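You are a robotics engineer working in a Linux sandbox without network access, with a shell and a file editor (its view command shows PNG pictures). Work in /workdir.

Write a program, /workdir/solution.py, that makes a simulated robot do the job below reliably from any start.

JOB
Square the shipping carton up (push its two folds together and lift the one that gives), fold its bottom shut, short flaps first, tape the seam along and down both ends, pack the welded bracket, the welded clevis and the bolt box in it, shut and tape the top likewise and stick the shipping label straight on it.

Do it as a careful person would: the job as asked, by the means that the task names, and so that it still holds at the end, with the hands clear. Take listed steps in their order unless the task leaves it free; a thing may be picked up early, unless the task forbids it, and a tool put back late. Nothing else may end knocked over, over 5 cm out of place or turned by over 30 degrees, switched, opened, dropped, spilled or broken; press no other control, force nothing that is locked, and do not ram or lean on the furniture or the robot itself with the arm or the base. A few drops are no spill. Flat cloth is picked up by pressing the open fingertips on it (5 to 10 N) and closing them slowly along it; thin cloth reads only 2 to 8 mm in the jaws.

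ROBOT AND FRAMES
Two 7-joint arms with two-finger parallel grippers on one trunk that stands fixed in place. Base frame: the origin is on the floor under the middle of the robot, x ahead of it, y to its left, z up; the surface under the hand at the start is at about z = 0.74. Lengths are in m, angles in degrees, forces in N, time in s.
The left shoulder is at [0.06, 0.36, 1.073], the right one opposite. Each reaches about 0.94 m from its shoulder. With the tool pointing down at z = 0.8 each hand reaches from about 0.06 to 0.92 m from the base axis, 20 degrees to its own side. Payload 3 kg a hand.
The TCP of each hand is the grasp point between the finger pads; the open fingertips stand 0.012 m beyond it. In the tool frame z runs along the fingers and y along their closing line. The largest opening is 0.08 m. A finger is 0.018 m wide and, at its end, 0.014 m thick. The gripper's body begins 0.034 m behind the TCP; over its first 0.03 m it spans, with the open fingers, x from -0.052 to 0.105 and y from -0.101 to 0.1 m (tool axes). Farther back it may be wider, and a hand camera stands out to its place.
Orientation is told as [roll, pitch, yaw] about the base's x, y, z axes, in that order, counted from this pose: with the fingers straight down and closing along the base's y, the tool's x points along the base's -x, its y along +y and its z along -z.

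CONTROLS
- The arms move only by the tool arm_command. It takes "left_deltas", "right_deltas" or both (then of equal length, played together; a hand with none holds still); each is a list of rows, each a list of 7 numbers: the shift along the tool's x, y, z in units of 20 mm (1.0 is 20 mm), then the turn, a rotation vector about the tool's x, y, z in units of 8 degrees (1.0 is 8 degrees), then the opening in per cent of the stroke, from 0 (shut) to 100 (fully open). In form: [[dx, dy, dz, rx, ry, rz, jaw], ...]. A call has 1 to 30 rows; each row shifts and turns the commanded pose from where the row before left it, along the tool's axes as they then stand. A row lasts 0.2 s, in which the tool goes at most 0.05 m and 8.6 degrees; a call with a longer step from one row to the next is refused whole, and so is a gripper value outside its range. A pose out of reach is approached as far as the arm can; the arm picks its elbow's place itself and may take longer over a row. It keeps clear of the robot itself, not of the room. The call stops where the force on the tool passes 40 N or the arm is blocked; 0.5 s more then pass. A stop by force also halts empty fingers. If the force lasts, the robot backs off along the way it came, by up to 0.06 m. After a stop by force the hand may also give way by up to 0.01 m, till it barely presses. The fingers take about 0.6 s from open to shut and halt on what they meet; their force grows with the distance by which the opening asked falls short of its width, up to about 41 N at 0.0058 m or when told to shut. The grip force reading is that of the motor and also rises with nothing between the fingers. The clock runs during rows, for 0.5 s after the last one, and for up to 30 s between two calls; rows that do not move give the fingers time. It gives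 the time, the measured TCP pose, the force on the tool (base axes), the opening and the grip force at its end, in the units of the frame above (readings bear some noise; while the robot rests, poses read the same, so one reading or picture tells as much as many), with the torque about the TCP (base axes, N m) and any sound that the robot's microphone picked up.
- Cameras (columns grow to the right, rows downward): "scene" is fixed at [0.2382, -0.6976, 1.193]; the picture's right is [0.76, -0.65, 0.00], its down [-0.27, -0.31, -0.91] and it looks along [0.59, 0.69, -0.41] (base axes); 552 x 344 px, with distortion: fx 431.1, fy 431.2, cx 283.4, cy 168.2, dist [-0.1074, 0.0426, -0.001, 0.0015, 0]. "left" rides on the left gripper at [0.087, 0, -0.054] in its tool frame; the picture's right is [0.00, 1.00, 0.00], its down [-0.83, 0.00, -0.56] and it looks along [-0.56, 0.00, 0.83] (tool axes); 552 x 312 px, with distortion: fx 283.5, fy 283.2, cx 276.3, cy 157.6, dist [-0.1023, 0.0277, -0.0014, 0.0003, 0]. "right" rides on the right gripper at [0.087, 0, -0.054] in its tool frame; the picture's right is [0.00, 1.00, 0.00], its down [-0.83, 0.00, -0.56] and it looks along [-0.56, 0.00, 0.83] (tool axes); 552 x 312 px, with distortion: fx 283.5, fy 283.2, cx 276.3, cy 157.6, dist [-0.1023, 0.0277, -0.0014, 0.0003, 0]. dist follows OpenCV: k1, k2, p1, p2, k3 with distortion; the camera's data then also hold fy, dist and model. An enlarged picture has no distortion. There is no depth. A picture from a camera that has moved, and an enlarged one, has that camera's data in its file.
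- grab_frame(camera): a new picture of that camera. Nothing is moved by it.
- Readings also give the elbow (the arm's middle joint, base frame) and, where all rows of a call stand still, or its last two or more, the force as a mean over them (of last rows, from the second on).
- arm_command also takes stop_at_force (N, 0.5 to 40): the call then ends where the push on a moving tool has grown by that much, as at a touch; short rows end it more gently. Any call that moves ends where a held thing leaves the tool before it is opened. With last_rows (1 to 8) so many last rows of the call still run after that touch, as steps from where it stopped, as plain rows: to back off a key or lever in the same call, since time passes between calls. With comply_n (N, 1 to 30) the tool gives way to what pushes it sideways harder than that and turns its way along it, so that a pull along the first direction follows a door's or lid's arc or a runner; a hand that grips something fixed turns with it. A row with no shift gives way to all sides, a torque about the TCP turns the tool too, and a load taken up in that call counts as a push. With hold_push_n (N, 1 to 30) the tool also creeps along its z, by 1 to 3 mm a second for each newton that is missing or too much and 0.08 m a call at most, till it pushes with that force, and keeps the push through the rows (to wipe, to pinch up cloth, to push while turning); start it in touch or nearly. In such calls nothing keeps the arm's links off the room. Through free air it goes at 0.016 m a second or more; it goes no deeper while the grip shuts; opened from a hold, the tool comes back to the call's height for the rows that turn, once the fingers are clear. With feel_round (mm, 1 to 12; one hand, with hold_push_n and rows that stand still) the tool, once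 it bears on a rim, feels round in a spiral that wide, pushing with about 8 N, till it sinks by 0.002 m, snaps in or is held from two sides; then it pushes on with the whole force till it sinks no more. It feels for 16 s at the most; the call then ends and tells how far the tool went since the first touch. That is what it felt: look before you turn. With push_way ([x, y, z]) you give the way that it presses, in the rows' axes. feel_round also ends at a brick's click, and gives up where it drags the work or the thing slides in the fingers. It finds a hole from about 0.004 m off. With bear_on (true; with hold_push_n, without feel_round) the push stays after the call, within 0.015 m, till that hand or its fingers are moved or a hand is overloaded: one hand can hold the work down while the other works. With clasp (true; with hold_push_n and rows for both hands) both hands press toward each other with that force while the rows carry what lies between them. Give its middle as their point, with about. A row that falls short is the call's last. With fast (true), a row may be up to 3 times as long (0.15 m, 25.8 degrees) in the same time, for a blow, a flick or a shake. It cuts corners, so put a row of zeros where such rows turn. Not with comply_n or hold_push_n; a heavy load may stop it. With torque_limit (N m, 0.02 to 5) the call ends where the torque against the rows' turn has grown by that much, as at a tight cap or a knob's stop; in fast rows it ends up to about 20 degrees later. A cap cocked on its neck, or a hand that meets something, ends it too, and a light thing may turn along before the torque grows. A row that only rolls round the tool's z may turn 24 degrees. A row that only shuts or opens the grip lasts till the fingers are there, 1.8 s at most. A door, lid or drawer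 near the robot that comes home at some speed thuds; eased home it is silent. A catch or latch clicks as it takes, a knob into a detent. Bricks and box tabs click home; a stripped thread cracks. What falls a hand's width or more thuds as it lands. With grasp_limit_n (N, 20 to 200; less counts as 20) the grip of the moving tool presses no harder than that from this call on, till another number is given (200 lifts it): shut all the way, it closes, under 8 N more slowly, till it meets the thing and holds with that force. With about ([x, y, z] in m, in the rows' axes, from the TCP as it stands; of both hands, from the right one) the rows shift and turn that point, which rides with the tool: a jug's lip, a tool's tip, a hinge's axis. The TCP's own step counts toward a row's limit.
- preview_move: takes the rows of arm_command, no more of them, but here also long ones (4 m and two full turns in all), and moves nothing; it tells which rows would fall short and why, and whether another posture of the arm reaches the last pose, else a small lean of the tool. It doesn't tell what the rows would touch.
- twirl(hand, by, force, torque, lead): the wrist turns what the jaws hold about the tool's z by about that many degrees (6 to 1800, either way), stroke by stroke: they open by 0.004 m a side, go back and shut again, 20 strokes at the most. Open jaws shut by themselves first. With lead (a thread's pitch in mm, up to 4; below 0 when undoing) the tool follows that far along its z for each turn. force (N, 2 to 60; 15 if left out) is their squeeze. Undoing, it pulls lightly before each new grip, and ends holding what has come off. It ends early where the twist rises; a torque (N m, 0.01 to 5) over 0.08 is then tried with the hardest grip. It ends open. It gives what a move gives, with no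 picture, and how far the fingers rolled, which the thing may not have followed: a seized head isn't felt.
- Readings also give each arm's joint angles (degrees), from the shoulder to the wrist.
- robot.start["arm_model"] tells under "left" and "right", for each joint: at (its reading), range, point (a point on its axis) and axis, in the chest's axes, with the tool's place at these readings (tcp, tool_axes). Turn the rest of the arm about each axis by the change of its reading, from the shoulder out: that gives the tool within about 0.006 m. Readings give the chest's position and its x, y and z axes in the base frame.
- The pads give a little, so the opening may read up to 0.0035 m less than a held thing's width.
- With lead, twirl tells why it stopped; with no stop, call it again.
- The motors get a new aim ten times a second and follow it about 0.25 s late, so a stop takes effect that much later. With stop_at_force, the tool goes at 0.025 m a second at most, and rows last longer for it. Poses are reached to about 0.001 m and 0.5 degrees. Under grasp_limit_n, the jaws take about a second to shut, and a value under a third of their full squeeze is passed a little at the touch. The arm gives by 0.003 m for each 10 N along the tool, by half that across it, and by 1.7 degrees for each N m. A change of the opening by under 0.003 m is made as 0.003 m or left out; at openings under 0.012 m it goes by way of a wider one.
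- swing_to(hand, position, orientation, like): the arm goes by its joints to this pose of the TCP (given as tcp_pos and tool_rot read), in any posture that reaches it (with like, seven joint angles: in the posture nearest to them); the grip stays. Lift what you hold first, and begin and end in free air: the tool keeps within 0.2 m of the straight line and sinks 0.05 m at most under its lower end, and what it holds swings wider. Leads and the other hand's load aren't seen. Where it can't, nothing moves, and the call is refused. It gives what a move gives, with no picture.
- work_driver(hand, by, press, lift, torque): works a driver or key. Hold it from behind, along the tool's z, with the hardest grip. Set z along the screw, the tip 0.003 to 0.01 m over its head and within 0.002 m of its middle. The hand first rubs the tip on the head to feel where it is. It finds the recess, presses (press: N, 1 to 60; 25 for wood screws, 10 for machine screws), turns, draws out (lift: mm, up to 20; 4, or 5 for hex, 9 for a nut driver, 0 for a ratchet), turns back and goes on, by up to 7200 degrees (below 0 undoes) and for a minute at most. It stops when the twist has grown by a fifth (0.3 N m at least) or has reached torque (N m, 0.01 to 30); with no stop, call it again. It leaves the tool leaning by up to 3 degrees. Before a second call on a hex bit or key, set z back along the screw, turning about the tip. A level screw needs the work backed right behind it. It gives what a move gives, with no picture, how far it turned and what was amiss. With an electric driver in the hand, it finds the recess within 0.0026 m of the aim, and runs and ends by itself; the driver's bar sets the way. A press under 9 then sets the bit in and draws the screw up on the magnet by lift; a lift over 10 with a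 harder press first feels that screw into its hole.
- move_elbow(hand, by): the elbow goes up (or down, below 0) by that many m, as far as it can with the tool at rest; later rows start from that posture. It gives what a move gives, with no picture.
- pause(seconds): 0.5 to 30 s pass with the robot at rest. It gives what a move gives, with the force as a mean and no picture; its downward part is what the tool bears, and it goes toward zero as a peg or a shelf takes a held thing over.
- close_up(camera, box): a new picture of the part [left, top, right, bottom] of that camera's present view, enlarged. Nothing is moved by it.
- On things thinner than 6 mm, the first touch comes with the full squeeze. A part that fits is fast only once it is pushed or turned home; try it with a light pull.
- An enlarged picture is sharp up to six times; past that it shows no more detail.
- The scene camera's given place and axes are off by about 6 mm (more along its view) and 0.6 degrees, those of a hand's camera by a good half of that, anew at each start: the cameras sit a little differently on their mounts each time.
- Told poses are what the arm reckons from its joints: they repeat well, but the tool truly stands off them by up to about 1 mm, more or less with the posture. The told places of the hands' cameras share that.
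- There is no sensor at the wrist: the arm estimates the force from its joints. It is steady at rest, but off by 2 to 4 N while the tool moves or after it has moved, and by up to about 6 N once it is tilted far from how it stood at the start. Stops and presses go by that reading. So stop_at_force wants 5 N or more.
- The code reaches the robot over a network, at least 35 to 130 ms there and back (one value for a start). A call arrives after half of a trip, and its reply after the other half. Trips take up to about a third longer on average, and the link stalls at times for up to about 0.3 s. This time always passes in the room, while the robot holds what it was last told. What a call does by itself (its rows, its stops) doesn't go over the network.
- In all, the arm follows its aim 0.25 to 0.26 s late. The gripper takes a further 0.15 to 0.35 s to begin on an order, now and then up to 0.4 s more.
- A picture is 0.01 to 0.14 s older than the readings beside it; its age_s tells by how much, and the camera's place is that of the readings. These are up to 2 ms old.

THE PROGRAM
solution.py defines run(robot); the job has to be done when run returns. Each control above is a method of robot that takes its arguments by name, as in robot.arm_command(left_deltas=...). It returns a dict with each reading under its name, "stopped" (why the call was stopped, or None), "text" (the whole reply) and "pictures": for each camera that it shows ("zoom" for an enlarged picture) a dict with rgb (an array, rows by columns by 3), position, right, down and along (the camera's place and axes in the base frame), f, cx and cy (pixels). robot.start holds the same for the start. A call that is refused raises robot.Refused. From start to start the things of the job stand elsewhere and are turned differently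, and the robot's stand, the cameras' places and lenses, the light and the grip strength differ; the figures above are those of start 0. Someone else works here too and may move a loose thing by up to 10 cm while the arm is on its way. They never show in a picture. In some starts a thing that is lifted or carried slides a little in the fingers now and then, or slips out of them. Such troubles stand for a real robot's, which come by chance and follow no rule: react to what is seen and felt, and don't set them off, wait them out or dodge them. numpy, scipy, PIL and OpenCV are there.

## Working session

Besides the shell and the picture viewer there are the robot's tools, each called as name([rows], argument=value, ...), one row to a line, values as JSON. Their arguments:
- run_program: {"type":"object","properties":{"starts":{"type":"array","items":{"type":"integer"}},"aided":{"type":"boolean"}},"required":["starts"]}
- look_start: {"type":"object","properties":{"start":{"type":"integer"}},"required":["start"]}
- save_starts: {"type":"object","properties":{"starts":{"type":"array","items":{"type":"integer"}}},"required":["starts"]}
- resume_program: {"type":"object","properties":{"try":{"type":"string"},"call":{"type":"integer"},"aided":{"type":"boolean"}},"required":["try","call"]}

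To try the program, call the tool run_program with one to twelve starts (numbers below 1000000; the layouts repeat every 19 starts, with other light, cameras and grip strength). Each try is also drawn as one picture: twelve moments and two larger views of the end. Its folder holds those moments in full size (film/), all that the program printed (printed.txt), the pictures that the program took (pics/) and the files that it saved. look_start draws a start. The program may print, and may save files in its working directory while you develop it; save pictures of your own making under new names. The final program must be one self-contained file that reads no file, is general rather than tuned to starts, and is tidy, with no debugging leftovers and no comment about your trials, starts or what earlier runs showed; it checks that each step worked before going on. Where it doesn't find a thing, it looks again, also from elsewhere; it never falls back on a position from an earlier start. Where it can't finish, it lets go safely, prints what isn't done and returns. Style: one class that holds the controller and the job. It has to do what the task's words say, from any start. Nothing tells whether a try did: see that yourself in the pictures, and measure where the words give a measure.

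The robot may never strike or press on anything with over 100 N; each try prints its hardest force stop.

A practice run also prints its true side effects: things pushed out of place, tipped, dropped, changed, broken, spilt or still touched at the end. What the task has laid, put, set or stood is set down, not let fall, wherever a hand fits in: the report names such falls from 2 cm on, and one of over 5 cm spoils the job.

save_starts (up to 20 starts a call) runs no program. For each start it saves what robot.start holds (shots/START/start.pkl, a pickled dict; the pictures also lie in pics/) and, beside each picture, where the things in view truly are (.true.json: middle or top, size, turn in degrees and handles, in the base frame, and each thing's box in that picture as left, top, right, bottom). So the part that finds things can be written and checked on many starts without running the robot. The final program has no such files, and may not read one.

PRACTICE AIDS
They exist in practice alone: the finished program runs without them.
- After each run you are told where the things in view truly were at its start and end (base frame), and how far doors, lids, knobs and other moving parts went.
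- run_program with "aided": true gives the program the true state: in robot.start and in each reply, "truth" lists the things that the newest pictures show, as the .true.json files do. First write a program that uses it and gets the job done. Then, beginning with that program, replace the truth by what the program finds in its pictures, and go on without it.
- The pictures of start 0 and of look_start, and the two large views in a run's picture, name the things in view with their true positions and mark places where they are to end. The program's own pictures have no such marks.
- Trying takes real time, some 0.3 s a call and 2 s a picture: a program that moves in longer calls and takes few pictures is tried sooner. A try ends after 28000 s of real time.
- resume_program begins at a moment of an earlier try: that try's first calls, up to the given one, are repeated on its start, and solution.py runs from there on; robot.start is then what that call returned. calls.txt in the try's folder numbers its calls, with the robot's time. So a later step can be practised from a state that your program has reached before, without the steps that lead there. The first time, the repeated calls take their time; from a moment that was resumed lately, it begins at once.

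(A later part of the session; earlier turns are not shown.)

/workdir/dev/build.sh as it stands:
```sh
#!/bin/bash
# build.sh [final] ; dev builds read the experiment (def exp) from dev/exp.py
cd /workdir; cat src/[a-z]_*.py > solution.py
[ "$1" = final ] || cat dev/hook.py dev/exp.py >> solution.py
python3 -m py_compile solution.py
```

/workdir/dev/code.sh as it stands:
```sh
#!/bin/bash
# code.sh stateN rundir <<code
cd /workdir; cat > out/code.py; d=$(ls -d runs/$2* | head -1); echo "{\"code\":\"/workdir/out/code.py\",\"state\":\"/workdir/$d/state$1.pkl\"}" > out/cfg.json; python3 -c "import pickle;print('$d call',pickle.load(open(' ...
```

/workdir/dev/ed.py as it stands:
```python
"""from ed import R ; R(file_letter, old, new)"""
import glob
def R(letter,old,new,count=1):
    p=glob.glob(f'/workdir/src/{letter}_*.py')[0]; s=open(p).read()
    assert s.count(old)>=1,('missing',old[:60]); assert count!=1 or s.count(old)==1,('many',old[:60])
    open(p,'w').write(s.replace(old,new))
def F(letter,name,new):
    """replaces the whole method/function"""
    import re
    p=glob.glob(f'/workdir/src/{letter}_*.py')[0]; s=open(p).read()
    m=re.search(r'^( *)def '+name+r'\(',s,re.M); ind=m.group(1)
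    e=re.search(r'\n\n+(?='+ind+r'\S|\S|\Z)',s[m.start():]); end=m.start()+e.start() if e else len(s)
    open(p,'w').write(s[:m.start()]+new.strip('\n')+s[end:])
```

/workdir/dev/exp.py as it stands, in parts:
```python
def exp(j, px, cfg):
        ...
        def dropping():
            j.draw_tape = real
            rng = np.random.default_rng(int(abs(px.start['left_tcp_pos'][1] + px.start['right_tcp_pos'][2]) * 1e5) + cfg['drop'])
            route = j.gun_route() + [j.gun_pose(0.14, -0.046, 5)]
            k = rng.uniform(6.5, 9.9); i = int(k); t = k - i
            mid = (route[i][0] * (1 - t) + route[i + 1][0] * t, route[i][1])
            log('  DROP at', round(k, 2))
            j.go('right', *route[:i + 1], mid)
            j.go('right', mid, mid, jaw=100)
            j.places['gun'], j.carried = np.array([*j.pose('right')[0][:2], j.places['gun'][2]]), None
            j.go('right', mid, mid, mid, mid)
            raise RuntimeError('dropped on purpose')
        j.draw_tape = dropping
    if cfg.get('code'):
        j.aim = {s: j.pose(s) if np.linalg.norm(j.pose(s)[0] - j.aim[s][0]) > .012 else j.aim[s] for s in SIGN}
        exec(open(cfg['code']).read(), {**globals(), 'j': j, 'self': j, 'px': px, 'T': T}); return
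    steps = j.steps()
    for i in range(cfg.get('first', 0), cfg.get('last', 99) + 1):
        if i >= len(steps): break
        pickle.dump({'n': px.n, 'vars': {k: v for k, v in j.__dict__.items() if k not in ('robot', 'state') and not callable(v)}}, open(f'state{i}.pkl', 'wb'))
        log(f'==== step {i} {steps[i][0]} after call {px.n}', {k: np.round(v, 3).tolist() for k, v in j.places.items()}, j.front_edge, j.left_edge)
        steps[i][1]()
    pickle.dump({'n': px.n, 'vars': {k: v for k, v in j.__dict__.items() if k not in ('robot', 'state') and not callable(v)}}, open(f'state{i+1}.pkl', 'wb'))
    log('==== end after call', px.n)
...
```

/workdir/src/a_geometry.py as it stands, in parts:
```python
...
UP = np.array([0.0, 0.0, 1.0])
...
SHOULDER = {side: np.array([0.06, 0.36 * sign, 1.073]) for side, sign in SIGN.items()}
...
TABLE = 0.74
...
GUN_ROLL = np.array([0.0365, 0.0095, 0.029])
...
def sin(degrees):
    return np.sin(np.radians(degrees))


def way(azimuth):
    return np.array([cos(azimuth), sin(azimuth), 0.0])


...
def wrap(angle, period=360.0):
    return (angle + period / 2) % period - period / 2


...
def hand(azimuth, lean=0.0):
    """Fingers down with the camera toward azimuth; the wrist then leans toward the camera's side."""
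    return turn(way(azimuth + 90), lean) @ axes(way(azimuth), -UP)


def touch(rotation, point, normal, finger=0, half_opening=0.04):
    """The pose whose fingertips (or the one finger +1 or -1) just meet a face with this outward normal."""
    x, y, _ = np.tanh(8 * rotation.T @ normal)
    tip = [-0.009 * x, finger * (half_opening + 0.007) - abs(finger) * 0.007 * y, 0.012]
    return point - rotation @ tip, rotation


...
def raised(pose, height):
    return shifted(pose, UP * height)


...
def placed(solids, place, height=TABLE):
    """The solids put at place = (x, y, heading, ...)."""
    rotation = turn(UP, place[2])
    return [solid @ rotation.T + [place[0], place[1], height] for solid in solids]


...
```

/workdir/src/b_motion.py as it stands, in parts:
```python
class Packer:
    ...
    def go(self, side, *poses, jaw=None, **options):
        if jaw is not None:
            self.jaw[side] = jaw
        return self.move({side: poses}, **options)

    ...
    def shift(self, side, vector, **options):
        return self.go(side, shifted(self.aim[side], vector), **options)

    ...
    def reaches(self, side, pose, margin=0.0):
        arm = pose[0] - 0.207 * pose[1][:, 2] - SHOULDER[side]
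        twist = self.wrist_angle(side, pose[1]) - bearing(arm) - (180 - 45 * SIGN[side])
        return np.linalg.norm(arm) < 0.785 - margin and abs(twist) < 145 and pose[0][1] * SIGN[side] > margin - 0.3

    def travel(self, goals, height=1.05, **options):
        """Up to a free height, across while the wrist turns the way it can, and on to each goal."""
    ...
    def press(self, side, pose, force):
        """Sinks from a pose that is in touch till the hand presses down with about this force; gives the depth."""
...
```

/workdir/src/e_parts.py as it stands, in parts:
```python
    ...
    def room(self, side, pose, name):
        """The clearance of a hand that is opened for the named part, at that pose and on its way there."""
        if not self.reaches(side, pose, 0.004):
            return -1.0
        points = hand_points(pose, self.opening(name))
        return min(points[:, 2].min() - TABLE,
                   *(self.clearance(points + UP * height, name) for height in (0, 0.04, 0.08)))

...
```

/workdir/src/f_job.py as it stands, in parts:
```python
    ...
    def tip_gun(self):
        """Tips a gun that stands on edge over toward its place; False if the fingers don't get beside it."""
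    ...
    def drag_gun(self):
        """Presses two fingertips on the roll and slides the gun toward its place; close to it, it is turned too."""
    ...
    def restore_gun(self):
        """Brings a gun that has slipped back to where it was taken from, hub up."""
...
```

```bash
cd /workdir/dev; python3 - <<'EOF'
from ed import *
F('f','longest_stroke','''    def draw_gun(self, path, jaw, azimuth, spin=0.0):
        """Presses the fingertips on the gun's roll and draws it along the path as far as some stance reaches."""
        def stroke(azimuth, lean):
            poses = [touch(hand(azimuth + spin * share * (lean == 0), lean), point, UP)
                     for point, share in zip(path, np.linspace(-0.5, 0.5, len(path)))]
            return list(takewhile(lambda pose: self.room("right", pose, "gun") > -0.005, poses))

        stances = (azimuth, 0), (270, 0), (200, 25), (240, 25), (270, 25), (375, -55), (350, -55)
        poses = max((stroke(*stance) for stance in stances), key=len)
        if len(poses) < 2:
            raise RuntimeError("the tape gun lies out of reach")
        self.jaw["right"] = jaw
        self.travel({"right": raised(poses[0], 0.07)}, 0.97)
        self.go("right", raised(poses[0], -0.012), stop_at_force=6)
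        top = self.aim["right"][0][2] - poses[0][0][2]
        top -= self.press("right", self.aim["right"], 9)
        self.go("right", *[raised(pose, top) for pose in poses], step=0.012)
        self.shift("right", UP * 0.06)
        self.places["gun"] = self.places["gun"] + (poses[-1][0] - poses[0][0]) * [1, 1, 0]
''')
F('f','tip_gun','''    def tip_gun(self):
        """Draws the top of a gun that stands on edge sideways, toward its place, so that it topples."""
        rim, heading = placed([GUN_ROLL], self.places["gun"], TABLE + 0.072)[0], self.places["gun"][2]
        aside = way(heading + 90) * np.sign(way(heading + 90)[:2] @ (self.gun_home[:2] - [0.1, 0.05] - rim[:2]))
        self.draw_gun([rim + aside * length for length in np.linspace(0, 0.09, 5)], 0, heading + 180)
''')
F('f','drag_gun','''    def drag_gun(self):
        """Slides the lying gun toward its place; once it is close, it is turned too, which takes a bow in the way."""
        start, goal = (placed([GUN_ROLL], place, TABLE + 0.029)[0] for place in (self.places["gun"], self.gun_home))
        outward = (goal - SHOULDER["right"]) * [1, 1, 0]
        goal = goal - outward * max(0.0, 1 - 0.76 / np.linalg.norm(outward))
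        close = np.linalg.norm(goal - start) < 0.12
        spin = np.clip(wrap(self.gun_home[2] - self.places["gun"][2]), -100, 100) if close else 0.0
        bow = way(180) * abs(spin) * 0.001
        self.draw_gun([start + (goal - start) * [t ** 2, t, 0] + bow * sin(180 * t) for t in np.linspace(0, 1, 9)],
                      50, 200, spin)
''')
R('f','''            elif lie != "on edge" or not self.tip_gun():
                self.drag_gun()
''','''            elif lie == "on edge":
                self.tip_gun()
            else:
                self.drag_gun()
''')
EOF
cd ..; dev/code.sh 3 113_start309 <<'EOF'
j.jaw={'left':70,'right':100}
j.gun_home=j.places['gun'].copy(); j.places['gun']=np.array([0.8033,-0.4578,158.6]); j.places['carton']=np.array([0.6613,-0.267,-10.6,87.8])
j.restore_gun()
EOF
```

```text
runs/113_start309 call 135
```

resume_program(try="113_start309", call=174, aided=true)

```text
start 309: the program ran to its end; ended at 454 s after 61 calls; force stops 0; side effects: none; picture: runs/116_start309/film.png
truly, at the start (base frame, m): shipping carton middle [0.713, -0.323, 0.742], turned -73.0 degrees; welded bracket middle [0.687, -0.113, 0.759], turned -3.0 degrees; shipping carton inside top [0.67, -0.336, 0.818], turned -73.0 degrees; welded clevis middle [0.78, 0.083, 0.759], turned 149.0 degrees; bolt box middle [0.718, -0.015, 0.756], turned 123.0 degrees; shipping label middle [0.852, -0.087, 0.815], turned -106.0 degrees; shipping carton front bottom flap middle [0.628, -0.349, 0.742], turned to 0.0 degrees (shut 90.0, open 0.0); shipping carton left bottom flap middle [0.621, -0.314, 0.748], turned to 0.0 degrees (shut 90.0, open 0.0); shipping carton back bottom flap middle [0.672, -0.492, 0.751], turned to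 0.0 degrees (shut 90.0, open 0.0); shipping carton right bottom flap middle [0.686, -0.525, 0.744], turned to -0.0 degrees (shut 90.0, open 0.0); shipping carton left wall middle [0.702, -0.289, 0.748], turned to 2.0 degrees (shut 90.0, open 0.0); shipping carton back wall middle [0.757, -0.466, 0.751], turned to 178.0 degrees (shut 90.0, open 0.0); shipping carton right wall middle [0.767, -0.5, 0.744], turned to 2.0 degrees (shut 90.0, open 0.0); shipping carton left top flap middle [0.784, -0.264, 0.748], turned to 0.0 degrees (shut 90.0, open 0.0); shipping carton front top flap middle [0.798, -0.297, 0.742], turned to 0.0 degrees (shut 90.0, open 0.0); shipping carton back top flap middle [0.841, -0.44, 0.751], turned to 0.0 degrees (shut 90.0, open 0.0)
truly, at the end (base frame, m): shipping carton middle [0.644, -0.341, 0.866], turned -10.0 degrees; welded bracket middle [0.579, 0.131, 0.759], turned 20.0 degrees; welded clevis middle [0.78, 0.083, 0.759], turned 149.0 degrees; bolt box middle [0.577, 0.25, 0.756], turned -160.0 degrees; shipping label middle [0.852, -0.087, 0.815], turned -106.0 degrees; shipping carton front bottom flap middle [0.649, -0.311, 0.94], turned to 52.8 degrees (shut 90.0, open 0.0); shipping carton right wall middle [0.77, -0.286, 0.866], turned to 87.7 degrees (shut 90.0, open 0.0); shipping carton back bottom flap middle [0.672, -0.221, 0.94], turned to 52.7 degrees (shut 90.0, open 0.0); shipping carton front top flap middle [0.644, -0.341, 0.778], turned to 0.2 degrees (shut 90.0, open 0.0); shipping carton right top flap middle [0.77, -0.286, 0.782], turned to -0.0 degrees (shut 90.0, open 0.0); shipping carton left wall middle [0.55, -0.245, 0.866], turned to 87.7 degrees (shut 90.0, open 0.0); red tape gun middle [0.734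, -0.698, 0.769], turned 41.0 degrees; shipping carton left top flap middle [0.55, -0.245, 0.782], turned to 0.0 degrees (shut 90.0, open 0.0)
truly, parts that move: shipping carton front bottom flap turns from 90 (shut) to 0 (open) degrees: 0 at the start, 0 to 52.8 on the way, 52.8 at the end; shipping carton left bottom flap turns from 90 (shut) to 0 (open) degrees: 0 at the start, 0 to 88.7 on the way, 88.7 at the end; shipping carton back bottom flap turns from 90 (shut) to 0 (open) degrees: 0 at the start, 0 to 52.7 on the way, 52.7 at the end; shipping carton right bottom flap turns from 90 (shut) to 0 (open) degrees: -0 at the start, -0 to 88.7 on the way, 88.7 at the end; shipping carton left wall turns from 90 (shut) to 0 (open) degrees: 2 at the start, 2 to 87.7 on the way, 87.7 at the end; shipping carton back wall turns from 90 (shut) to 0 (open) degrees: 178 at the start, 92.3 to 178 on the way, 92.3 at the end; shipping carton right wall turns from 90 (shut) to 0 (open) degrees: 2 at the start, 2 to 87.7 on the way, 87.7 at the end; shipping carton left top flap turns from 90 (shut) to 0 (open) degrees: 0 at the start, 0 to 0 on the way, 0 at the end
```

```bash
cd /workdir; grep -E "spot gun|_gun|LET|Error|set_down|grip" runs/116_start309/log.txt | grep -v press | cut -c1-130 | head -60
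```

```text
  >> spot gun [  0.8036  -0.4581 158.6568] match 0.30 truth ([0.799, -0.471, 0.789], 161.0, 90)
#138 330 draw_gun/travel R 766,-454,924 F-1,0,1 w0.0g32 q-1,38,-9,86,6,57,-169
#139 334 tip_gun/draw_gun R 766,-454,859 F-0,0,-0 w0.0g32 q-1,44,-9,86,8,51,-170 !! stopped in row 2 (right hand): the force on th
#142 338 tip_gun/draw_gun R 735,-536,859 F1,4,8 w0.0g32 q-8,41,-8,91,8,48,-178
#143 339 tip_gun/draw_gun R 733,-538,913 F-0,0,-2 w0.0g31 q-8,36,-8,91,6,54,-178
  >> spot gun [  0.7752  -0.5331 160.7292] match 0.28 truth ([0.772, -0.546, 0.789], 163.0, 90)
#146 349 draw_gun/travel R 738,-530,923 F-0,0,-0 w0.0g31 q-8,36,-7,90,5,55,-178
#147 352 tip_gun/draw_gun R 738,-531,859 F-1,1,1 w0.0g31 q-8,41,-8,91,7,49,-179 !! stopped in row 2 (right hand): the force on the
#150 356 tip_gun/draw_gun R 708,-614,858 F0,4,6 w0.0g31 q-15,40,-8,92,7,48,-186
#151 357 tip_gun/draw_gun R 707,-615,915 F0,-0,-1 w0.0g31 q-15,36,-8,91,5,54,-185
  >> spot gun [  0.7467  -0.6157 160.8281] match 0.27 truth ([0.742, -0.63, 0.789], 163.0, 90)
#154 367 draw_gun/travel R 709,-612,923 F0,1,0 w0.0g32 q-16,35,-7,91,5,54,-184
#155 371 tip_gun/draw_gun R 708,-613,859 F1,2,0 w0.0g32 q-15,40,-7,92,6,48,-185 !! stopped in row 2 (right hand): the force on the
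#158 375 tip_gun/draw_gun R 682,-696,859 F-0,5,8 w0.0g32 q-23,42,-7,88,6,50,-193
#159 376 tip_gun/draw_gun R 680,-697,914 F-0,0,-0 w0.0g32 q-23,37,-7,88,5,55,-192
  >> spot gun [  0.7195  -0.6988 161.1244] match 0.27 truth ([0.716, -0.713, 0.789], 164.0, 90)
#162 384 draw_gun/travel R 682,-696,922 F-1,1,-1 w0.0g32 q-16,38,-16,87,11,57,-124
#163 387 tip_gun/draw_gun R 682,-696,859 F-1,2,4 w0.0g32 q-17,43,-14,88,12,51,-125 !! stopped in row 2 (right hand): the force on 
#167 392 tip_gun/draw_gun R 655,-778,860 F0,6,9 w0.0g32 q-25,47,-14,82,12,53,-132
#168 393 tip_gun/draw_gun R 652,-780,915 F-2,2,-3 w0.0g31 q-25,42,-14,82,11,58,-131
  >> spot gun [  0.6931  -0.7776 159.3062] match 0.33 truth ([0.691, -0.792, 0.789], 162.0, 90)
#171 399 draw_gun/travel R 656,-772,923 F-0,2,1 w0.0g32 q-23,41,-15,82,12,58,-131
#172 403 tip_gun/draw_gun R 656,-773,860 F-0,2,1 w0.0g32 q-24,46,-13,82,12,53,-131 !! stopped in row 2 (right hand): the force on 
#175 407 tip_gun/draw_gun R 687,-690,855 F-1,1,-1 w0.0g32 q-18,43,-12,88,11,50,-124
#176 408 tip_gun/draw_gun R 687,-689,916 F-0,1,-2 w0.0g32 q-18,38,-12,87,9,55,-123
  >> spot gun [  0.7276  -0.6881 161.0704] match 0.98 truth ([0.728, -0.687, 0.769], 161.0, 0)
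#179 413 draw_gun/travel R 690,-686,880 F-1,2,0 w40.0 q-15,42,-15,87,13,53,-104
#180 417 drag_gun/draw_gun R 691,-686,806 F0,1,1 w40.0 q-17,49,-13,86,14,46,-105 !! stopped in row 2 (right hand): the force on th
#183 425 drag_gun/draw_gun R 755,-667,806 F-6,1,9 w40.0 q-6,62,-28,66,30,58,-6
#184 426 drag_gun/draw_gun R 754,-667,862 F-0,1,-2 w40.0 q-5,57,-30,68,28,62,-6
  >> spot gun [ 0.763  -0.7075 86.9009] match 0.99 truth ([0.763, -0.707, 0.769], 87.0, 0)
  >> spot gun [ 0.7622 -0.7082 86.6743] match 0.92 truth ([0.763, -0.707, 0.769], 87.0, 0)
#189 439 draw_gun/travel R 755,-671,880 F0,2,0 w40.0 q-12,53,-18,68,16,62,-78
#190 443 drag_gun/draw_gun R 755,-672,806 F-1,2,0 w40.0 q-14,60,-16,66,17,56,-78 !! stopped in row 2 (right hand): the force on th
#193 448 drag_gun/draw_gun R 755,-667,806 F-6,3,10 w40.0 q-8,61,-24,66,25,57,-28
#194 449 drag_gun/draw_gun R 755,-666,860 F0,1,-1 w40.0 q-8,56,-25,68,24,61,-27
  >> spot gun [ 0.7337 -0.6994 41.1163] match 0.92 truth ([0.734, -0.698, 0.769], 41.0, 0)
```

```bash
cd /workdir/dev; python3 - <<'EOF'
from ed import *
R('f','''"""Draws the top of a gun that stands on edge sideways, toward its place, so that it topples."""''','''"""Topples a gun that stands on edge toward its place, by drawing at the leading edge of its roll's top."""''')
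R('f','np.linspace(0, 0.09, 5)], 0, heading + 180)','np.linspace(0.02, 0.1, 5)], 0, heading + 180)')
s=open('exp.py').read()
s=s.replace("k = rng.uniform(6.5, 9.9)","k = rng.uniform(*cfg.get('range', (6.5, 9.9)))")
s=s.replace("        j.draw_tape = dropping\n","        j.draw_tape = dropping\n        rep = j.repeat\n        j.repeat = lambda a, d, tries=4: rep(a, d, 3 if tries == 6 else tries)\n")
open('exp.py','w').write(s)
EOF
cd ..; echo '{"first":0,"last":3,"drop":2,"range":[1.5,8.0]}' > out/cfg.json; dev/build.sh
```

```text
(no output)
```

run_program(starts=[316,300,302,305,308,310,312,317], aided=true)

```text
start 316: the program ran to its end; ended at 585 s after 295 calls; force stops 0; side effects: none; picture: runs/117_start316/film.png
truly, at the start (base frame, m): shipping carton middle [0.78, -0.225, 0.742], turned -90.0 degrees; welded bracket middle [0.704, -0.079, 0.759], turned -180.0 degrees; shipping carton inside top [0.735, -0.225, 0.818], turned -90.0 degrees; welded clevis middle [0.716, 0.167, 0.759], turned 44.0 degrees; bolt box middle [0.774, 0.029, 0.756], turned -138.0 degrees; shipping label middle [0.87, -0.01, 0.815], turned -90.0 degrees; shipping carton back bottom flap middle [0.691, -0.375, 0.751], turned to 0.0 degrees (shut 90.0, open 0.0); shipping carton front bottom flap middle [0.691, -0.225, 0.742], turned to 0.0 degrees (shut 90.0, open 0.0); label feeder middle [0.896, -0.01, 0.777], turned -90.0 degrees; shipping carton left bottom flap middle [0.695, -0.19, 0.748], turned to 0.0 degrees (shut 90.0, open 0.0); shipping carton right bottom flap middle [0.695, -0.41, 0.744], turned to -0.0 degrees (shut 90.0, open 0.0)
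truly, at the end (base frame, m): shipping carton middle [0.656, -0.354, 0.866], turned -5.0 degrees; welded bracket middle [0.627, 0.102, 0.759], turned -160.0 degrees; shipping carton inside top [0.662, -0.277, 0.911], turned -5.0 degrees; welded clevis middle [0.716, 0.167, 0.759], turned 44.0 degrees; bolt box middle [0.627, 0.279, 0.756], turned -157.0 degrees; shipping label middle [0.87, -0.01, 0.815], turned -90.0 degrees; shipping carton left bottom flap middle [0.591, -0.273, 0.913], turned to 89.9 degrees (shut 90.0, open 0.0); shipping carton front bottom flap middle [0.659, -0.316, 0.917], turned to 90.0 degrees (shut 90.0, open 0.0); shipping carton back bottom flap middle [0.671, -0.239, 0.917], turned to 90.2 degrees (shut 90.0, open 0.0); shipping carton left wall middle [0.553, -0.269, 0.866], turned to 87.4 degrees (shut 90.0, open 0.0); shipping carton back wall middle [0.674, -0.201, 0.866], turned to 92.6 degrees (shut 90.0, open 0.0); shipping carton right bottom flap middle [0.738, -0.282, 0.913], turned to 89.9 degrees (shut 90.0, open 0.0); shipping carton left top flap middle [0.553, -0.269, 0.782], turned to 0.0 degrees (shut 90.0, open 0.0); shipping carton right wall middle [0.776, -0.286, 0.866], turned to 87.4 degrees (shut 90.0, open 0.0); shipping carton front top flap middle [0.656, -0.353, 0.778], turned to 1.5 degrees (shut 90.0, open 0.0); shipping carton back top flap middle [0.674, -0.202, 0.778], turned to 0.5 degrees (shut 90.0, open 0.0)
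truly, parts that move: shipping carton back bottom flap turns from 90 (shut) to 0 (open) degrees: 0 at the start, -1.4 to 90.3 on the way, 90.2 at the end; shipping carton front bottom flap turns from 90 (shut) to 0 (open) degrees: 0 at the start, -1.3 to 90.3 on the way, 90 at the end; shipping carton left bottom flap turns from 90 (shut) to 0 (open) degrees: 0 at the start, 0 to 114.2 on the way, 89.9 at the end; shipping carton right bottom flap turns from 90 (shut) to 0 (open) degrees: -0 at the start, -0 to 118.9 on the way, 89.9 at the end; shipping carton back wall turns from 90 (shut) to 0 (open) degrees: 178 at the start, 45 to 178 on the way, 92.6 at the end; shipping carton right wall turns from 90 (shut) to 0 (open) degrees: 2 at the start, 2 to 135 on the way, 87.4 at the end; shipping carton back top flap turns from 90 (shut) to 0 (open) degrees: 0 at the start, -1.1 to 3.7 on the way, 0.5 at the end; shipping carton right top flap turns from 90 (shut) to 0 (open) degrees: -0 at the start, -0 to -0 on the way, -0 at the end
RuntimeError: a pose is out of reach

start 300: the program ran to its end; ended at 494 s after 259 calls; force stops 0; side effects: none; picture: runs/117_start300/film.png
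truly, at the start (base frame, m): shipping carton middle [0.694, -0.213, 0.742], turned -58.0 degrees; welded bracket middle [0.615, 0.07, 0.759], turned 7.0 degrees; shipping carton inside top [0.656, -0.236, 0.818], turned -58.0 degrees; welded clevis middle [0.659, -0.016, 0.759], turned -131.0 degrees; bolt box middle [0.833, 0.2, 0.756], turned 26.0 degrees; shipping label middle [0.793, 0.022, 0.815], turned -75.0 degrees; shipping carton left bottom flap middle [0.604, -0.228, 0.748], turned to 0.0 degrees (shut 90.0, open 0.0); shipping carton front bottom flap middle [0.619, -0.26, 0.742], turned to 0.0 degrees (shut 90.0, open 0.0); shipping carton back bottom flap middle [0.699, -0.387, 0.751], turned to 0.0 degrees (shut 90.0, open 0.0); shipping carton left wall middle [0.675, -0.183, 0.748], turned to 2.0 degrees (shut 90.0, open 0.0); label feeder middle [0.818, 0.028, 0.777], turned -75.0 degrees; shipping carton right bottom flap middle [0.721, -0.414, 0.744], turned to -0.0 degrees (shut 90.0, open 0.0); shipping carton back wall middle [0.774, -0.339, 0.751], turned to 178.0 degrees (shut 90.0, open 0.0); shipping carton left top flap middle [0.747, -0.138, 0.748], turned to 0.0 degrees (shut 90.0, open 0.0); shipping carton front top flap middle [0.769, -0.165, 0.742], turned to 0.0 degrees (shut 90.0, open 0.0); shipping carton back top flap middle [0.849, -0.292, 0.751], turned to 0.0 degrees (shut 90.0, open 0.0)
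truly, at the end (base frame, m): shipping carton middle [0.644, -0.337, 0.866], turned -11.0 degrees; welded bracket middle [0.576, 0.196, 0.759], turned 20.0 degrees; shipping carton inside top [0.659, -0.262, 0.911], turned -11.0 degrees; welded clevis middle [0.6, 0.096, 0.759], turned -160.0 degrees; bolt box middle [0.833, 0.2, 0.756], turned 26.0 degrees; shipping label middle [0.793, 0.022, 0.815], turned -75.0 degrees; shipping carton front bottom flap middle [0.651, -0.3, 0.917], turned to 90.2 degrees (shut 90.0, open 0.0); shipping carton left bottom flap middle [0.587, -0.248, 0.913], turned to 90.0 degrees (shut 90.0, open 0.0); shipping carton left wall middle [0.549, -0.241, 0.866], turned to 89.7 degrees (shut 90.0, open 0.0); shipping carton back bottom flap middle [0.667, -0.224, 0.917], turned to 90.3 degrees (shut 90.0, open 0.0); shipping carton right bottom flap middle [0.731, -0.276, 0.913], turned to 90.0 degrees (shut 90.0, open 0.0); shipping carton front top flap middle [0.644, -0.337, 0.778], turned to 0.1 degrees (shut 90.0, open 0.0); shipping carton left top flap middle [0.549, -0.241, 0.782], turned to 0.0 degrees (shut 90.0, open 0.0); shipping carton right wall middle [0.769, -0.283, 0.866], turned to 89.7 degrees (shut 90.0, open 0.0); shipping carton back wall middle [0.674, -0.187, 0.866], turned to 90.3 degrees (shut 90.0, open 0.0); red tape gun middle [0.762, -0.65, 0.769], turned 30.0 degrees
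truly, parts that move: shipping carton left bottom flap turns from 90 (shut) to 0 (open) degrees: 0 at the start, 0 to 113.2 on the way, 90 at the end; shipping carton front bottom flap turns from 90 (shut) to 0 (open) degrees: 0 at the start, -1.5 to 90.3 on the way, 90.2 at the end; shipping carton back bottom flap turns from 90 (shut) to 0 (open) degrees: 0 at the start, -1.5 to 90.3 on the way, 90.3 at the end; shipping carton left wall turns from 90 (shut) to 0 (open) degrees: 2 at the start, 2 to 135 on the way, 89.7 at the end; shipping carton right bottom flap turns from 90 (shut) to 0 (open) degrees: -0 at the start, -0 to 117.2 on the way, 90 at the end; shipping carton back wall turns from 90 (shut) to 0 (open) degrees: 178 at the start, 45 to 178 on the way, 90.3 at the end; shipping carton left top flap turns from 90 (shut) to 0 (open) degrees: 0 at the start, 0 to 0 on the way, 0 at the end; shipping carton front top flap turns from 90 (shut) to 0 (open) degrees: 0 at the start, -1.4 to 5.1 on the way, 0.1 at the end

start 302: the program ran to its end; ended at 577 s after 277 calls; force stops 0; side effects: none; picture: runs/117_start302/film.png
truly, at the start (base frame, m): shipping carton middle [0.669, -0.227, 0.742], turned -54.0 degrees; welded bracket middle [0.828, 0.159, 0.759], turned 144.0 degrees; shipping carton inside top [0.633, -0.253, 0.818], turned -54.0 degrees; welded clevis middle [0.702, 0.04, 0.759], turned 2.0 degrees; bolt box middle [0.612, -0.038, 0.756], turned 111.0 degrees; shipping label middle [0.87, -0.042, 0.815], turned -87.0 degrees; shipping carton left bottom flap middle [0.58, -0.248, 0.748], turned to 0.0 degrees (shut 90.0, open 0.0); shipping carton front bottom flap middle [0.597, -0.279, 0.742],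 turned to 0.0 degrees (shut 90.0, open 0.0); shipping carton back bottom flap middle [0.685, -0.401, 0.751], turned to 0.0 degrees (shut 90.0, open 0.0); shipping carton left wall middle [0.649, -0.199, 0.748], turned to 2.0 degrees (shut 90.0, open 0.0); label feeder middle [0.896, -0.04, 0.777], turned -87.0 degrees; shipping carton left top flap middle [0.717, -0.149, 0.748], turned to 0.0 degrees (shut 90.0, open 0.0); shipping carton right bottom flap middle [0.709, -0.427, 0.744], turned to -0.0 degrees (shut 90.0, open 0.0)
truly, at the end (base frame, m): shipping carton middle [0.659, -0.346, 0.866], turned -7.0 degrees; shipping carton inside top [0.668, -0.27, 0.911], turned -7.0 degrees; bolt box middle [0.577, 0.29, 0.756], turned -160.0 degrees; shipping label middle [0.87, -0.042, 0.815], turned -87.0 degrees; shipping carton front bottom flap middle [0.663, -0.308, 0.917], turned to 90.2 degrees (shut 90.0, open 0.0); shipping carton left bottom flap middle [0.598, -0.263, 0.913], turned to 90.0 degrees (shut 90.0, open 0.0); shipping carton left wall middle [0.56, -0.257, 0.866], turned to 87.4 degrees (shut 90.0, open 0.0); shipping carton back bottom flap middle [0.679, -0.233, 0.917], turned to 90.3 degrees (shut 90.0, open 0.0); shipping carton right bottom flap middle [0.745, -0.278, 0.913], turned to 90.0 degrees (shut 90.0, open 0.0); shipping carton front top flap middle [0.659, -0.346, 0.778], turned to 0.6 degrees (shut 90.0, open 0.0); shipping carton left top flap middle [0.56, -0.257, 0.782], turned to 0.0 degrees (shut 90.0, open 0.0); shipping carton right wall middle [0.782, -0.284, 0.866], turned to 87.4 degrees (shut 90.0, open 0.0); shipping carton back wall middle [0.684, -0.195, 0.866], turned to 92.6 degrees (shut 90.0, open 0.0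); red tape gun middle [0.741, -0.641, 0.769], turned 25.0 degrees
truly, parts that move: shipping carton left bottom flap turns from 90 (shut) to 0 (open) degrees: 0 at the start, 0 to 116.6 on the way, 90 at the end; shipping carton front bottom flap turns from 90 (shut) to 0 (open) degrees: 0 at the start, -1.2 to 90.3 on the way, 90.2 at the end; shipping carton back bottom flap turns from 90 (shut) to 0 (open) degrees: 0 at the start, -1.1 to 90.3 on the way, 90.3 at the end; shipping carton left wall turns from 90 (shut) to 0 (open) degrees: 2 at the start, 2 to 135 on the way, 87.4 at the end; shipping carton left top flap turns from 90 (shut) to 0 (open) degrees: 0 at the start, 0 to 0 on the way, 0 at the end; shipping carton right bottom flap turns from 90 (shut) to 0 (open) degrees: -0 at the start, -0 to 119.6 on the way, 90 at the end; shipping carton back wall turns from 90 (shut) to 0 (open) degrees: 178 at the start, 45 to 178 on the way, 92.6 at the end; shipping carton back top flap turns from 90 (shut) to 0 (open) degrees: 0 at the start, -0.9 to 7.5 on the way, 0.4 at the end

start 305: the program ran to its end; ended at 525 s after 257 calls; force stops 0; side effects: none; picture: runs/117_start305/film.png
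truly, at the start (base frame, m): shipping carton middle [0.743, -0.088, 0.742], turned -95.0 degrees; welded bracket middle [0.848, 0.288, 0.759], turned -32.0 degrees; shipping carton inside top [0.699, -0.083, 0.818], turned -95.0 degrees; welded clevis middle [0.751, 0.363, 0.759], turned -174.0 degrees; bolt box middle [0.693, 0.172, 0.756], turned 154.0 degrees; shipping label middle [0.893, 0.136, 0.815], turned -80.0 degrees; shipping carton back bottom flap middle [0.64, -0.228, 0.751], turned to 0.0 degrees (shut 90.0, open 0.0); shipping carton back wall middle [0.729, -0.237, 0.751], turned to 178.0 degrees (shut 90.0, open 0.0); shipping carton front bottom flap middle [0.655, -0.079, 0.742], turned to 0.0 degrees (shut 90.0, open 0.0); shipping carton left bottom flap middle [0.662, -0.045, 0.748], turned to 0.0 degrees (shut 90.0, open 0.0); shipping carton left wall middle [0.747, -0.053, 0.748], turned to 2.0 degrees (shut 90.0, open 0.0); shipping carton back top flap middle [0.817, -0.245, 0.751], turned to 0.0 degrees (shut 90.0, open 0.0); shipping carton front top flap middle [0.832, -0.096, 0.742], turned to 0.0 degrees (shut 90.0, open 0.0); shipping carton left top flap middle [0.831, -0.061, 0.748], turned to 0.0 degrees (shut 90.0, open 0.0)
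truly, at the end (base frame, m): shipping carton middle [0.646, -0.267, 0.866], turned -11.0 degrees; welded bracket middle [0.848, 0.288, 0.759], turned -32.0 degrees; shipping carton inside top [0.661, -0.191, 0.911], turned -11.0 degrees; welded clevis middle [0.751, 0.363, 0.759], turned -174.0 degrees; bolt box middle [0.625, 0.275, 0.756], turned -160.0 degrees; shipping label middle [0.893, 0.136, 0.815], turned -80.0 degrees; shipping carton front bottom flap middle [0.653, -0.229, 0.917], turned to 90.0 degrees (shut 90.0, open 0.0); shipping carton left bottom flap middle [0.591, -0.18, 0.913], turned to 90.0 degrees (shut 90.0, open 0.0); shipping carton left wall middle [0.554, -0.171, 0.866], turned to 87.4 degrees (shut 90.0, open 0.0); shipping carton front top flap middle [0.646, -0.266, 0.778], turned to 1.1 degrees (shut 90.0, open 0.0); shipping carton right bottom flap middle [0.736, -0.204, 0.913], turned to 90.0 degrees (shut 90.0, open 0.0); shipping carton back bottom flap middle [0.674, -0.155, 0.917], turned to 90.3 degrees (shut 90.0, open 0.0); shipping carton left top flap middle [0.554, -0.171, 0.782], turned to 0.0 degrees (shut 90.0, open 0.0); shipping carton right wall middle [0.774, -0.213, 0.866], turned to 87.4 degrees (shut 90.0, open 0.0)
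truly, parts that move: shipping carton back bottom flap turns from 90 (shut) to 0 (open) degrees: 0 at the start, -1.5 to 90.3 on the way, 90.3 at the end; shipping carton back wall turns from 90 (shut) to 0 (open) degrees: 178 at the start, 45 to 178 on the way, 92.6 at the end; shipping carton front bottom flap turns from 90 (shut) to 0 (open) degrees: 0 at the start, -1.5 to 90.3 on the way, 90 at the end; shipping carton left bottom flap turns from 90 (shut) to 0 (open) degrees: 0 at the start, 0 to 119.5 on the way, 90 at the end; shipping carton left wall turns from 90 (shut) to 0 (open) degrees: 2 at the start, 2 to 135 on the way, 87.4 at the end; shipping carton back top flap turns from 90 (shut) to 0 (open) degrees: 0 at the start, -0.1 to 12.7 on the way, 0.8 at the end; shipping carton front top flap turns from 90 (shut) to 0 (open) degrees: 0 at the start, 0 to 5.4 on the way, 1.1 at the end; shipping carton left top flap turns from 90 (shut) to 0 (open) degrees: 0 at the start, 0 to 0 on the way, 0 at the end

start 308: the program ran to its end; ended at 486 s after 249 calls; force stops 1, the hardest at 40 N; side effects: none; picture: runs/117_start308/film.png
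truly, at the start (base frame, m): shipping carton middle [0.697, -0.172, 0.742], turned -73.0 degrees; welded bracket middle [0.654, 0.191, 0.759], turned -88.0 degrees; shipping carton inside top [0.654, -0.185, 0.818], turned -73.0 degrees; welded clevis middle [0.767, 0.252, 0.759], turned -128.0 degrees; bolt box middle [0.582, 0.013, 0.756], turned -92.0 degrees; shipping label middle [0.743, 0.062, 0.815], turned -118.0 degrees; shipping carton back bottom flap middle [0.656, -0.341, 0.751], turned to 0.0 degrees (shut 90.0, open 0.0); shipping carton front bottom flap middle [0.612, -0.198, 0.742], turned to 0.0 degrees (shut 90.0, open 0.0); shipping carton left bottom flap middle [0.605, -0.163, 0.748], turned to 0.0 degrees (shut 90.0, open 0.0); shipping carton right bottom flap middle [0.67, -0.374, 0.744], turned to -0.0 degrees (shut 90.0, open 0.0); shipping carton back wall middle [0.741, -0.315, 0.751], turned to 178.0 degrees (shut 90.0, open 0.0); label feeder middle [0.766, 0.05, 0.777], turned -118.0 degrees; shipping carton left wall middle [0.686, -0.138, 0.748], turned to 2.0 degrees (shut 90.0, open 0.0); shipping carton right wall middle [0.752, -0.349, 0.744], turned to 2.0 degrees (shut 90.0, open 0.0); shipping carton back top flap middle [0.826, -0.289, 0.751], turned to 0.0 degrees (shut 90.0, open 0.0); shipping carton front top flap middle [0.782, -0.146, 0.742], turned to 0.0 degrees (shut 90.0, open 0.0)
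truly, at the end (base frame, m): shipping carton middle [0.642, -0.335, 0.866], turned -10.0 degrees; welded bracket middle [0.654, 0.191, 0.759], turned -88.0 degrees; shipping carton inside top [0.656, -0.26, 0.911], turned -10.0 degrees; bolt box middle [0.576, 0.344, 0.756], turned 20.0 degrees; shipping label middle [0.743, 0.062, 0.815], turned -118.0 degrees; shipping carton front bottom flap middle [0.649, -0.298, 0.917], turned to 90.2 degrees (shut 90.0, open 0.0); shipping carton left bottom flap middle [0.586, -0.249, 0.913], turned to 90.0 degrees (shut 90.0, open 0.0); shipping carton left wall middle [0.549, -0.241, 0.866], turned to 87.4 degrees (shut 90.0, open 0.0); shipping carton back bottom flap middle [0.668, -0.223, 0.917], turned to 90.3 degrees (shut 90.0, open 0.0); shipping carton right bottom flap middle [0.732, -0.271, 0.913], turned to 90.0 degrees (shut 90.0, open 0.0); shipping carton front top flap middle [0.643, -0.335, 0.778], turned to 0.8 degrees (shut 90.0, open 0.0); shipping carton left top flap middle [0.549, -0.241, 0.782], turned to 0.0 degrees (shut 90.0, open 0.0); red tape gun middle [0.741, -0.568, 0.769], turned 29.0 degrees; shipping carton right wall middle [0.769, -0.279, 0.866], turned to 87.4 degrees (shut 90.0, open 0.0); shipping carton back wall middle [0.675, -0.185, 0.866], turned to 92.6 degrees (shut 90.0, open 0.0)
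truly, parts that move: shipping carton back bottom flap turns from 90 (shut) to 0 (open) degrees: 0 at the start, -1.1 to 90.3 on the way, 90.3 at the end; shipping carton front bottom flap turns from 90 (shut) to 0 (open) degrees: 0 at the start, -1.4 to 90.3 on the way, 90.2 at the end; shipping carton left bottom flap turns from 90 (shut) to 0 (open) degrees: 0 at the start, 0 to 113 on the way, 90 at the end; shipping carton right bottom flap turns from 90 (shut) to 0 (open) degrees: -0 at the start, -0 to 117.7 on the way, 90 at the end; shipping carton back wall turns from 90 (shut) to 0 (open) degrees: 178 at the start, 45 to 178 on the way, 92.6 at the end; shipping carton left wall turns from 90 (shut) to 0 (open) degrees: 2 at the start, 2 to 135 on the way, 87.4 at the end; shipping carton right wall turns from 90 (shut) to 0 (open) degrees: 2 at the start, 2 to 135 on the way, 87.4 at the end; shipping carton back top flap turns from 90 (shut) to 0 (open) degrees: 0 at the start, -0.6 to 6.3 on the way, 0.7 at the end

start 310: the program ran to its end; ended at 631 s after 321 calls; force stops 0; side effects: none; picture: runs/117_start310/film.png
truly, at the start (base frame, m): shipping carton middle [0.675, -0.211, 0.742], turned -101.0 degrees; welded bracket middle [0.672, 0.165, 0.759], turned -119.0 degrees; shipping carton inside top [0.631, -0.202, 0.818], turned -101.0 degrees; welded clevis middle [0.675, -0.002, 0.759], turned 35.0 degrees; bolt box middle [0.816, 0.178, 0.756], turned 114.0 degrees; shipping label middle [0.83, -0.02, 0.815], turned -109.0 degrees; shipping carton back bottom flap middle [0.559, -0.341, 0.751], turned to 0.0 degrees (shut 90.0, open 0.0); shipping carton right bottom flap middle [0.556, -0.376, 0.744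], turned to -0.0 degrees (shut 90.0, open 0.0); shipping carton back wall middle [0.646, -0.358, 0.751], turned to 178.0 degrees (shut 90.0, open 0.0); shipping carton back top flap middle [0.733, -0.375, 0.751], turned to 0.0 degrees (shut 90.0, open 0.0); shipping carton front bottom flap middle [0.588, -0.194, 0.742], turned to 0.0 degrees (shut 90.0, open 0.0); red tape gun middle [0.741, -0.57, 0.769], turned 29.0 degrees; shipping carton left bottom flap middle [0.598, -0.16, 0.748], turned to 0.0 degrees (shut 90.0, open 0.0); shipping carton left wall middle [0.682, -0.177, 0.748], turned to 2.0 degrees (shut 90.0, open 0.0); shipping carton front top flap middle [0.762, -0.228, 0.742], turned to 0.0 degrees (shut 90.0, open 0.0); shipping carton left top flap middle [0.765, -0.193, 0.748], turned to 0.0 degrees (shut 90.0, open 0.0)
truly, at the end (base frame, m): shipping carton middle [0.647, -0.339, 0.866], turned -8.0 degrees; welded bracket middle [0.672, 0.165, 0.759], turned -119.0 degrees; shipping carton inside top [0.658, -0.263, 0.911], turned -8.0 degrees; welded clevis middle [0.573, 0.208, 0.759], turned 20.0 degrees; bolt box middle [0.816, 0.178, 0.756], turned 114.0 degrees; shipping label middle [0.83, -0.02, 0.815], turned -109.0 degrees; shipping carton front bottom flap middle [0.653, -0.301, 0.917], turned to 90.0 degrees (shut 90.0, open 0.0); shipping carton left bottom flap middle [0.588, -0.254, 0.913], turned to 89.9 degrees (shut 90.0, open 0.0); shipping carton left wall middle [0.551, -0.247, 0.866], turned to 87.5 degrees (shut 90.0, open 0.0); shipping carton back bottom flap middle [0.67, -0.226, 0.917], turned to 90.2 degrees (shut 90.0, open 0.0); shipping carton right bottom flap middle [0.735, -0.273, 0.913], turned to 89.9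 degrees (shut 90.0, open 0.0); shipping carton front top flap middle [0.647, -0.339, 0.778], turned to 0.4 degrees (shut 90.0, open 0.0); shipping carton left top flap middle [0.551, -0.247, 0.782], turned to 0.0 degrees (shut 90.0, open 0.0); red tape gun middle [0.739, -0.565, 0.769], turned 29.0 degrees; shipping carton right wall middle [0.772, -0.279, 0.866], turned to 87.5 degrees (shut 90.0, open 0.0); shipping carton back wall middle [0.676, -0.188, 0.866], turned to 92.5 degrees (shut 90.0, open 0.0)
truly, parts that move: shipping carton back bottom flap turns from 90 (shut) to 0 (open) degrees: 0 at the start, -1.6 to 90.3 on the way, 90.2 at the end; shipping carton right bottom flap turns from 90 (shut) to 0 (open) degrees: -0 at the start, -0 to 118.8 on the way, 89.9 at the end; shipping carton back wall turns from 90 (shut) to 0 (open) degrees: 178 at the start, 45 to 178 on the way, 92.5 at the end; shipping carton back top flap turns from 90 (shut) to 0 (open) degrees: 0 at the start, -0.8 to 4.2 on the way, 1.2 at the end; shipping carton front bottom flap turns from 90 (shut) to 0 (open) degrees: 0 at the start, -1.3 to 90.3 on the way, 90 at the end; shipping carton left bottom flap turns from 90 (shut) to 0 (open) degrees: 0 at the start, 0 to 110.8 on the way, 89.9 at the end; shipping carton left wall turns from 90 (shut) to 0 (open) degrees: 2 at the start, 2 to 135 on the way, 87.5 at the end; shipping carton front top flap turns from 90 (shut) to 0 (open) degrees: 0 at the start, 0 to 4.9 on the way, 0.4 at the end

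start 312: the program ran to its end; ended at 479 s after 254 calls; force stops 0; side effects: none; picture: runs/117_start312/film.png
truly, at the start (base frame, m): shipping carton middle [0.722, -0.087, 0.742], turned -84.0 degrees; welded bracket middle [0.773, 0.327, 0.759], turned 53.0 degrees; shipping carton inside top [0.678, -0.092, 0.818], turned -84.0 degrees; welded clevis middle [0.59, 0.06, 0.759], turned 172.0 degrees; bolt box middle [0.649, 0.181, 0.756], turned -57.0 degrees; shipping label middle [0.803, 0.145, 0.815], turned -124.0 degrees; shipping carton back bottom flap middle [0.65, -0.246, 0.751], turned to 0.0 degrees (shut 90.0, open 0.0); shipping carton back wall middle [0.738, -0.237, 0.751], turned to 178.0 degrees (shut 90.0, open 0.0); shipping carton front bottom flap middle [0.634, -0.097, 0.742], turned to 0.0 degrees (shut 90.0, open 0.0); shipping carton left bottom flap middle [0.634, -0.062, 0.748], turned to 0.0 degrees (shut 90.0, open 0.0); shipping carton back top flap middle [0.827, -0.227, 0.751], turned to 0.0 degrees (shut 90.0, open 0.0); red tape gun middle [0.732, -0.491, 0.769], turned 0.0 degrees; shipping carton left wall middle [0.719, -0.053, 0.748], turned to 2.0 degrees (shut 90.0, open 0.0); label feeder middle [0.825, 0.131, 0.777], turned -124.0 degrees; shipping carton front top flap middle [0.811, -0.078, 0.742], turned to 0.0 degrees (shut 90.0, open 0.0); shipping carton left top flap middle [0.803, -0.043, 0.748], turned to 0.0 degrees (shut 90.0, open 0.0)
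truly, at the end (base frame, m): shipping carton middle [0.641, -0.264, 0.866], turned -11.0 degrees; welded bracket middle [0.773, 0.327, 0.759], turned 53.0 degrees; shipping carton inside top [0.655, -0.188, 0.911], turned -11.0 degrees; welded clevis middle [0.578, 0.394, 0.759], turned -160.0 degrees; bolt box middle [0.579, 0.275, 0.756], turned 20.0 degrees; shipping label middle [0.803, 0.145, 0.815], turned -124.0 degrees; shipping carton left bottom flap middle [0.585, -0.176, 0.914], turned to 88.7 degrees (shut 90.0, open 0.0); shipping carton front bottom flap middle [0.646, -0.234, 0.94], turned to 52.9 degrees (shut 90.0, open 0.0); shipping carton back bottom flap middle [0.67, -0.144, 0.94], turned to 52.9 degrees (shut 90.0, open 0.0); shipping carton left wall middle [0.548, -0.167, 0.866], turned to 87.7 degrees (shut 90.0, open 0.0); shipping carton back wall middle [0.676, -0.114, 0.866], turned to 92.3 degrees (shut 90.0, open 0.0); shipping carton right bottom flap middle [0.731, -0.202, 0.914], turned to 88.7 degrees (shut 90.0, open 0.0); shipping carton left top flap middle [0.548, -0.167, 0.782], turned to 0.0 degrees (shut 90.0, open 0.0); shipping carton right wall middle [0.768, -0.21, 0.866], turned to 87.7 degrees (shut 90.0, open 0.0); shipping carton back top flap middle [0.675, -0.115, 0.778], turned to 1.8 degrees (shut 90.0, open 0.0); shipping carton right top flap middle [0.768, -0.21, 0.782], turned to -0.0 degrees (shut 90.0, open 0.0)
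truly, parts that move: shipping carton back bottom flap turns from 90 (shut) to 0 (open) degrees: 0 at the start, -1.1 to 90.3 on the way, 52.9 at the end; shipping carton back wall turns from 90 (shut) to 0 (open) degrees: 178 at the start, 45 to 178 on the way, 92.3 at the end; shipping carton front bottom flap turns from 90 (shut) to 0 (open) degrees: 0 at the start, -1.3 to 90.3 on the way, 52.9 at the end; shipping carton left bottom flap turns from 90 (shut) to 0 (open) degrees: 0 at the start, 0 to 116.7 on the way, 88.7 at the end; shipping carton back top flap turns from 90 (shut) to 0 (open) degrees: 0 at the start, -0.1 to 9.6 on the way, 1.8 at the end; shipping carton left wall turns from 90 (shut) to 0 (open) degrees: 2 at the start, 2 to 135 on the way, 87.7 at the end; shipping carton front top flap turns from 90 (shut) to 0 (open) degrees: 0 at the start, 0 to 4.9 on the way, 0.5 at the end; shipping carton left top flap turns from 90 (shut) to 0 (open) degrees: 0 at the start, 0 to 0 on the way, 0 at the end
RuntimeError: the gun can't be made out

start 317: the program ran to its end; ended at 601 s after 311 calls; force stops 0; side effects: none; picture: runs/117_start317/film.png
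truly, at the start (base frame, m): shipping carton middle [0.713, -0.201, 0.742], turned -62.0 degrees; welded bracket middle [0.622, 0.031, 0.759], turned -163.0 degrees; shipping carton inside top [0.673, -0.222, 0.818], turned -62.0 degrees; welded clevis middle [0.607, 0.264, 0.759], turned 123.0 degrees; bolt box middle [0.594, 0.161, 0.756], turned 81.0 degrees; shipping label middle [0.778, 0.054, 0.815], turned -60.0 degrees; label feeder middle [0.8, 0.067, 0.777], turned -60.0 degrees; shipping carton left bottom flap middle [0.621, -0.21, 0.748], turned to 0.0 degrees (shut 90.0, open 0.0); shipping carton front bottom flap middle [0.634, -0.243, 0.742], turned to 0.0 degrees (shut 90.0, open 0.0); shipping carton left wall middle [0.696, -0.17, 0.748], turned to 2.0 degrees (shut 90.0, open 0.0); shipping carton back bottom flap middle [0.705, -0.375, 0.751], turned to 0.0 degrees (shut 90.0, open 0.0); shipping carton left top flap middle [0.771, -0.13, 0.748], turned to 0.0 degrees (shut 90.0, open 0.0); shipping carton right bottom flap middle [0.725, -0.404, 0.744], turned to -0.0 degrees (shut 90.0, open 0.0); shipping carton back wall middle [0.784, -0.333, 0.751], turned to 178.0 degrees (shut 90.0, open 0.0); shipping carton front top flap middle [0.791, -0.159, 0.742], turned to 0.0 degrees (shut 90.0, open 0.0)
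truly, at the end (base frame, m): shipping carton middle [0.644, -0.32, 0.866], turned -5.0 degrees; welded bracket middle [0.674, 0.346, 0.759], turned -160.0 degrees; shipping carton inside top [0.65, -0.244, 0.911], turned -5.0 degrees; welded clevis middle [0.607, 0.264, 0.759], turned 123.0 degrees; bolt box middle [0.594, 0.161, 0.756], turned 81.0 degrees; shipping carton front bottom flap middle [0.647, -0.282, 0.917], turned to 90.1 degrees (shut 90.0, open 0.0); shipping carton left bottom flap middle [0.58, -0.239, 0.913], turned to 90.0 degrees (shut 90.0, open 0.0); shipping carton left wall middle [0.542, -0.235, 0.866], turned to 87.6 degrees (shut 90.0, open 0.0); shipping carton back bottom flap middle [0.659, -0.206, 0.917], turned to 90.3 degrees (shut 90.0, open 0.0); shipping carton front top flap middle [0.644, -0.32, 0.778], turned to 1.0 degrees (shut 90.0, open 0.0); shipping carton right bottom flap middle [0.727, -0.249, 0.913], turned to 90.0 degrees (shut 90.0, open 0.0); shipping carton left top flap middle [0.542, -0.235, 0.782], turned to 0.0 degrees (shut 90.0, open 0.0); red tape gun middle [0.753, -0.528, 0.769], turned 6.0 degrees; shipping carton right wall middle [0.765, -0.254, 0.866], turned to 87.6 degrees (shut 90.0, open 0.0); shipping carton back wall middle [0.663, -0.168, 0.866], turned to 92.4 degrees (shut 90.0, open 0.0)
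truly, parts that move: shipping carton left bottom flap turns from 90 (shut) to 0 (open) degrees: 0 at the start, 0 to 117.1 on the way, 90 at the end; shipping carton front bottom flap turns from 90 (shut) to 0 (open) degrees: 0 at the start, -1.3 to 90.3 on the way, 90.1 at the end; shipping carton left wall turns from 90 (shut) to 0 (open) degrees: 2 at the start, 2 to 135 on the way, 87.6 at the end; shipping carton back bottom flap turns from 90 (shut) to 0 (open) degrees: 0 at the start, -1.6 to 90.3 on the way, 90.3 at the end; shipping carton left top flap turns from 90 (shut) to 0 (open) degrees: 0 at the start, 0 to 0 on the way, 0 at the end; shipping carton right bottom flap turns from 90 (shut) to 0 (open) degrees: -0 at the start, -0 to 119 on the way, 90 at the end; shipping carton back wall turns from 90 (shut) to 0 (open) degrees: 178 at the start, 45 to 178 on the way, 92.4 at the end; shipping carton front top flap turns from 90 (shut) to 0 (open) degrees: 0 at the start, 0 to 6 on the way, 1 at the end
```

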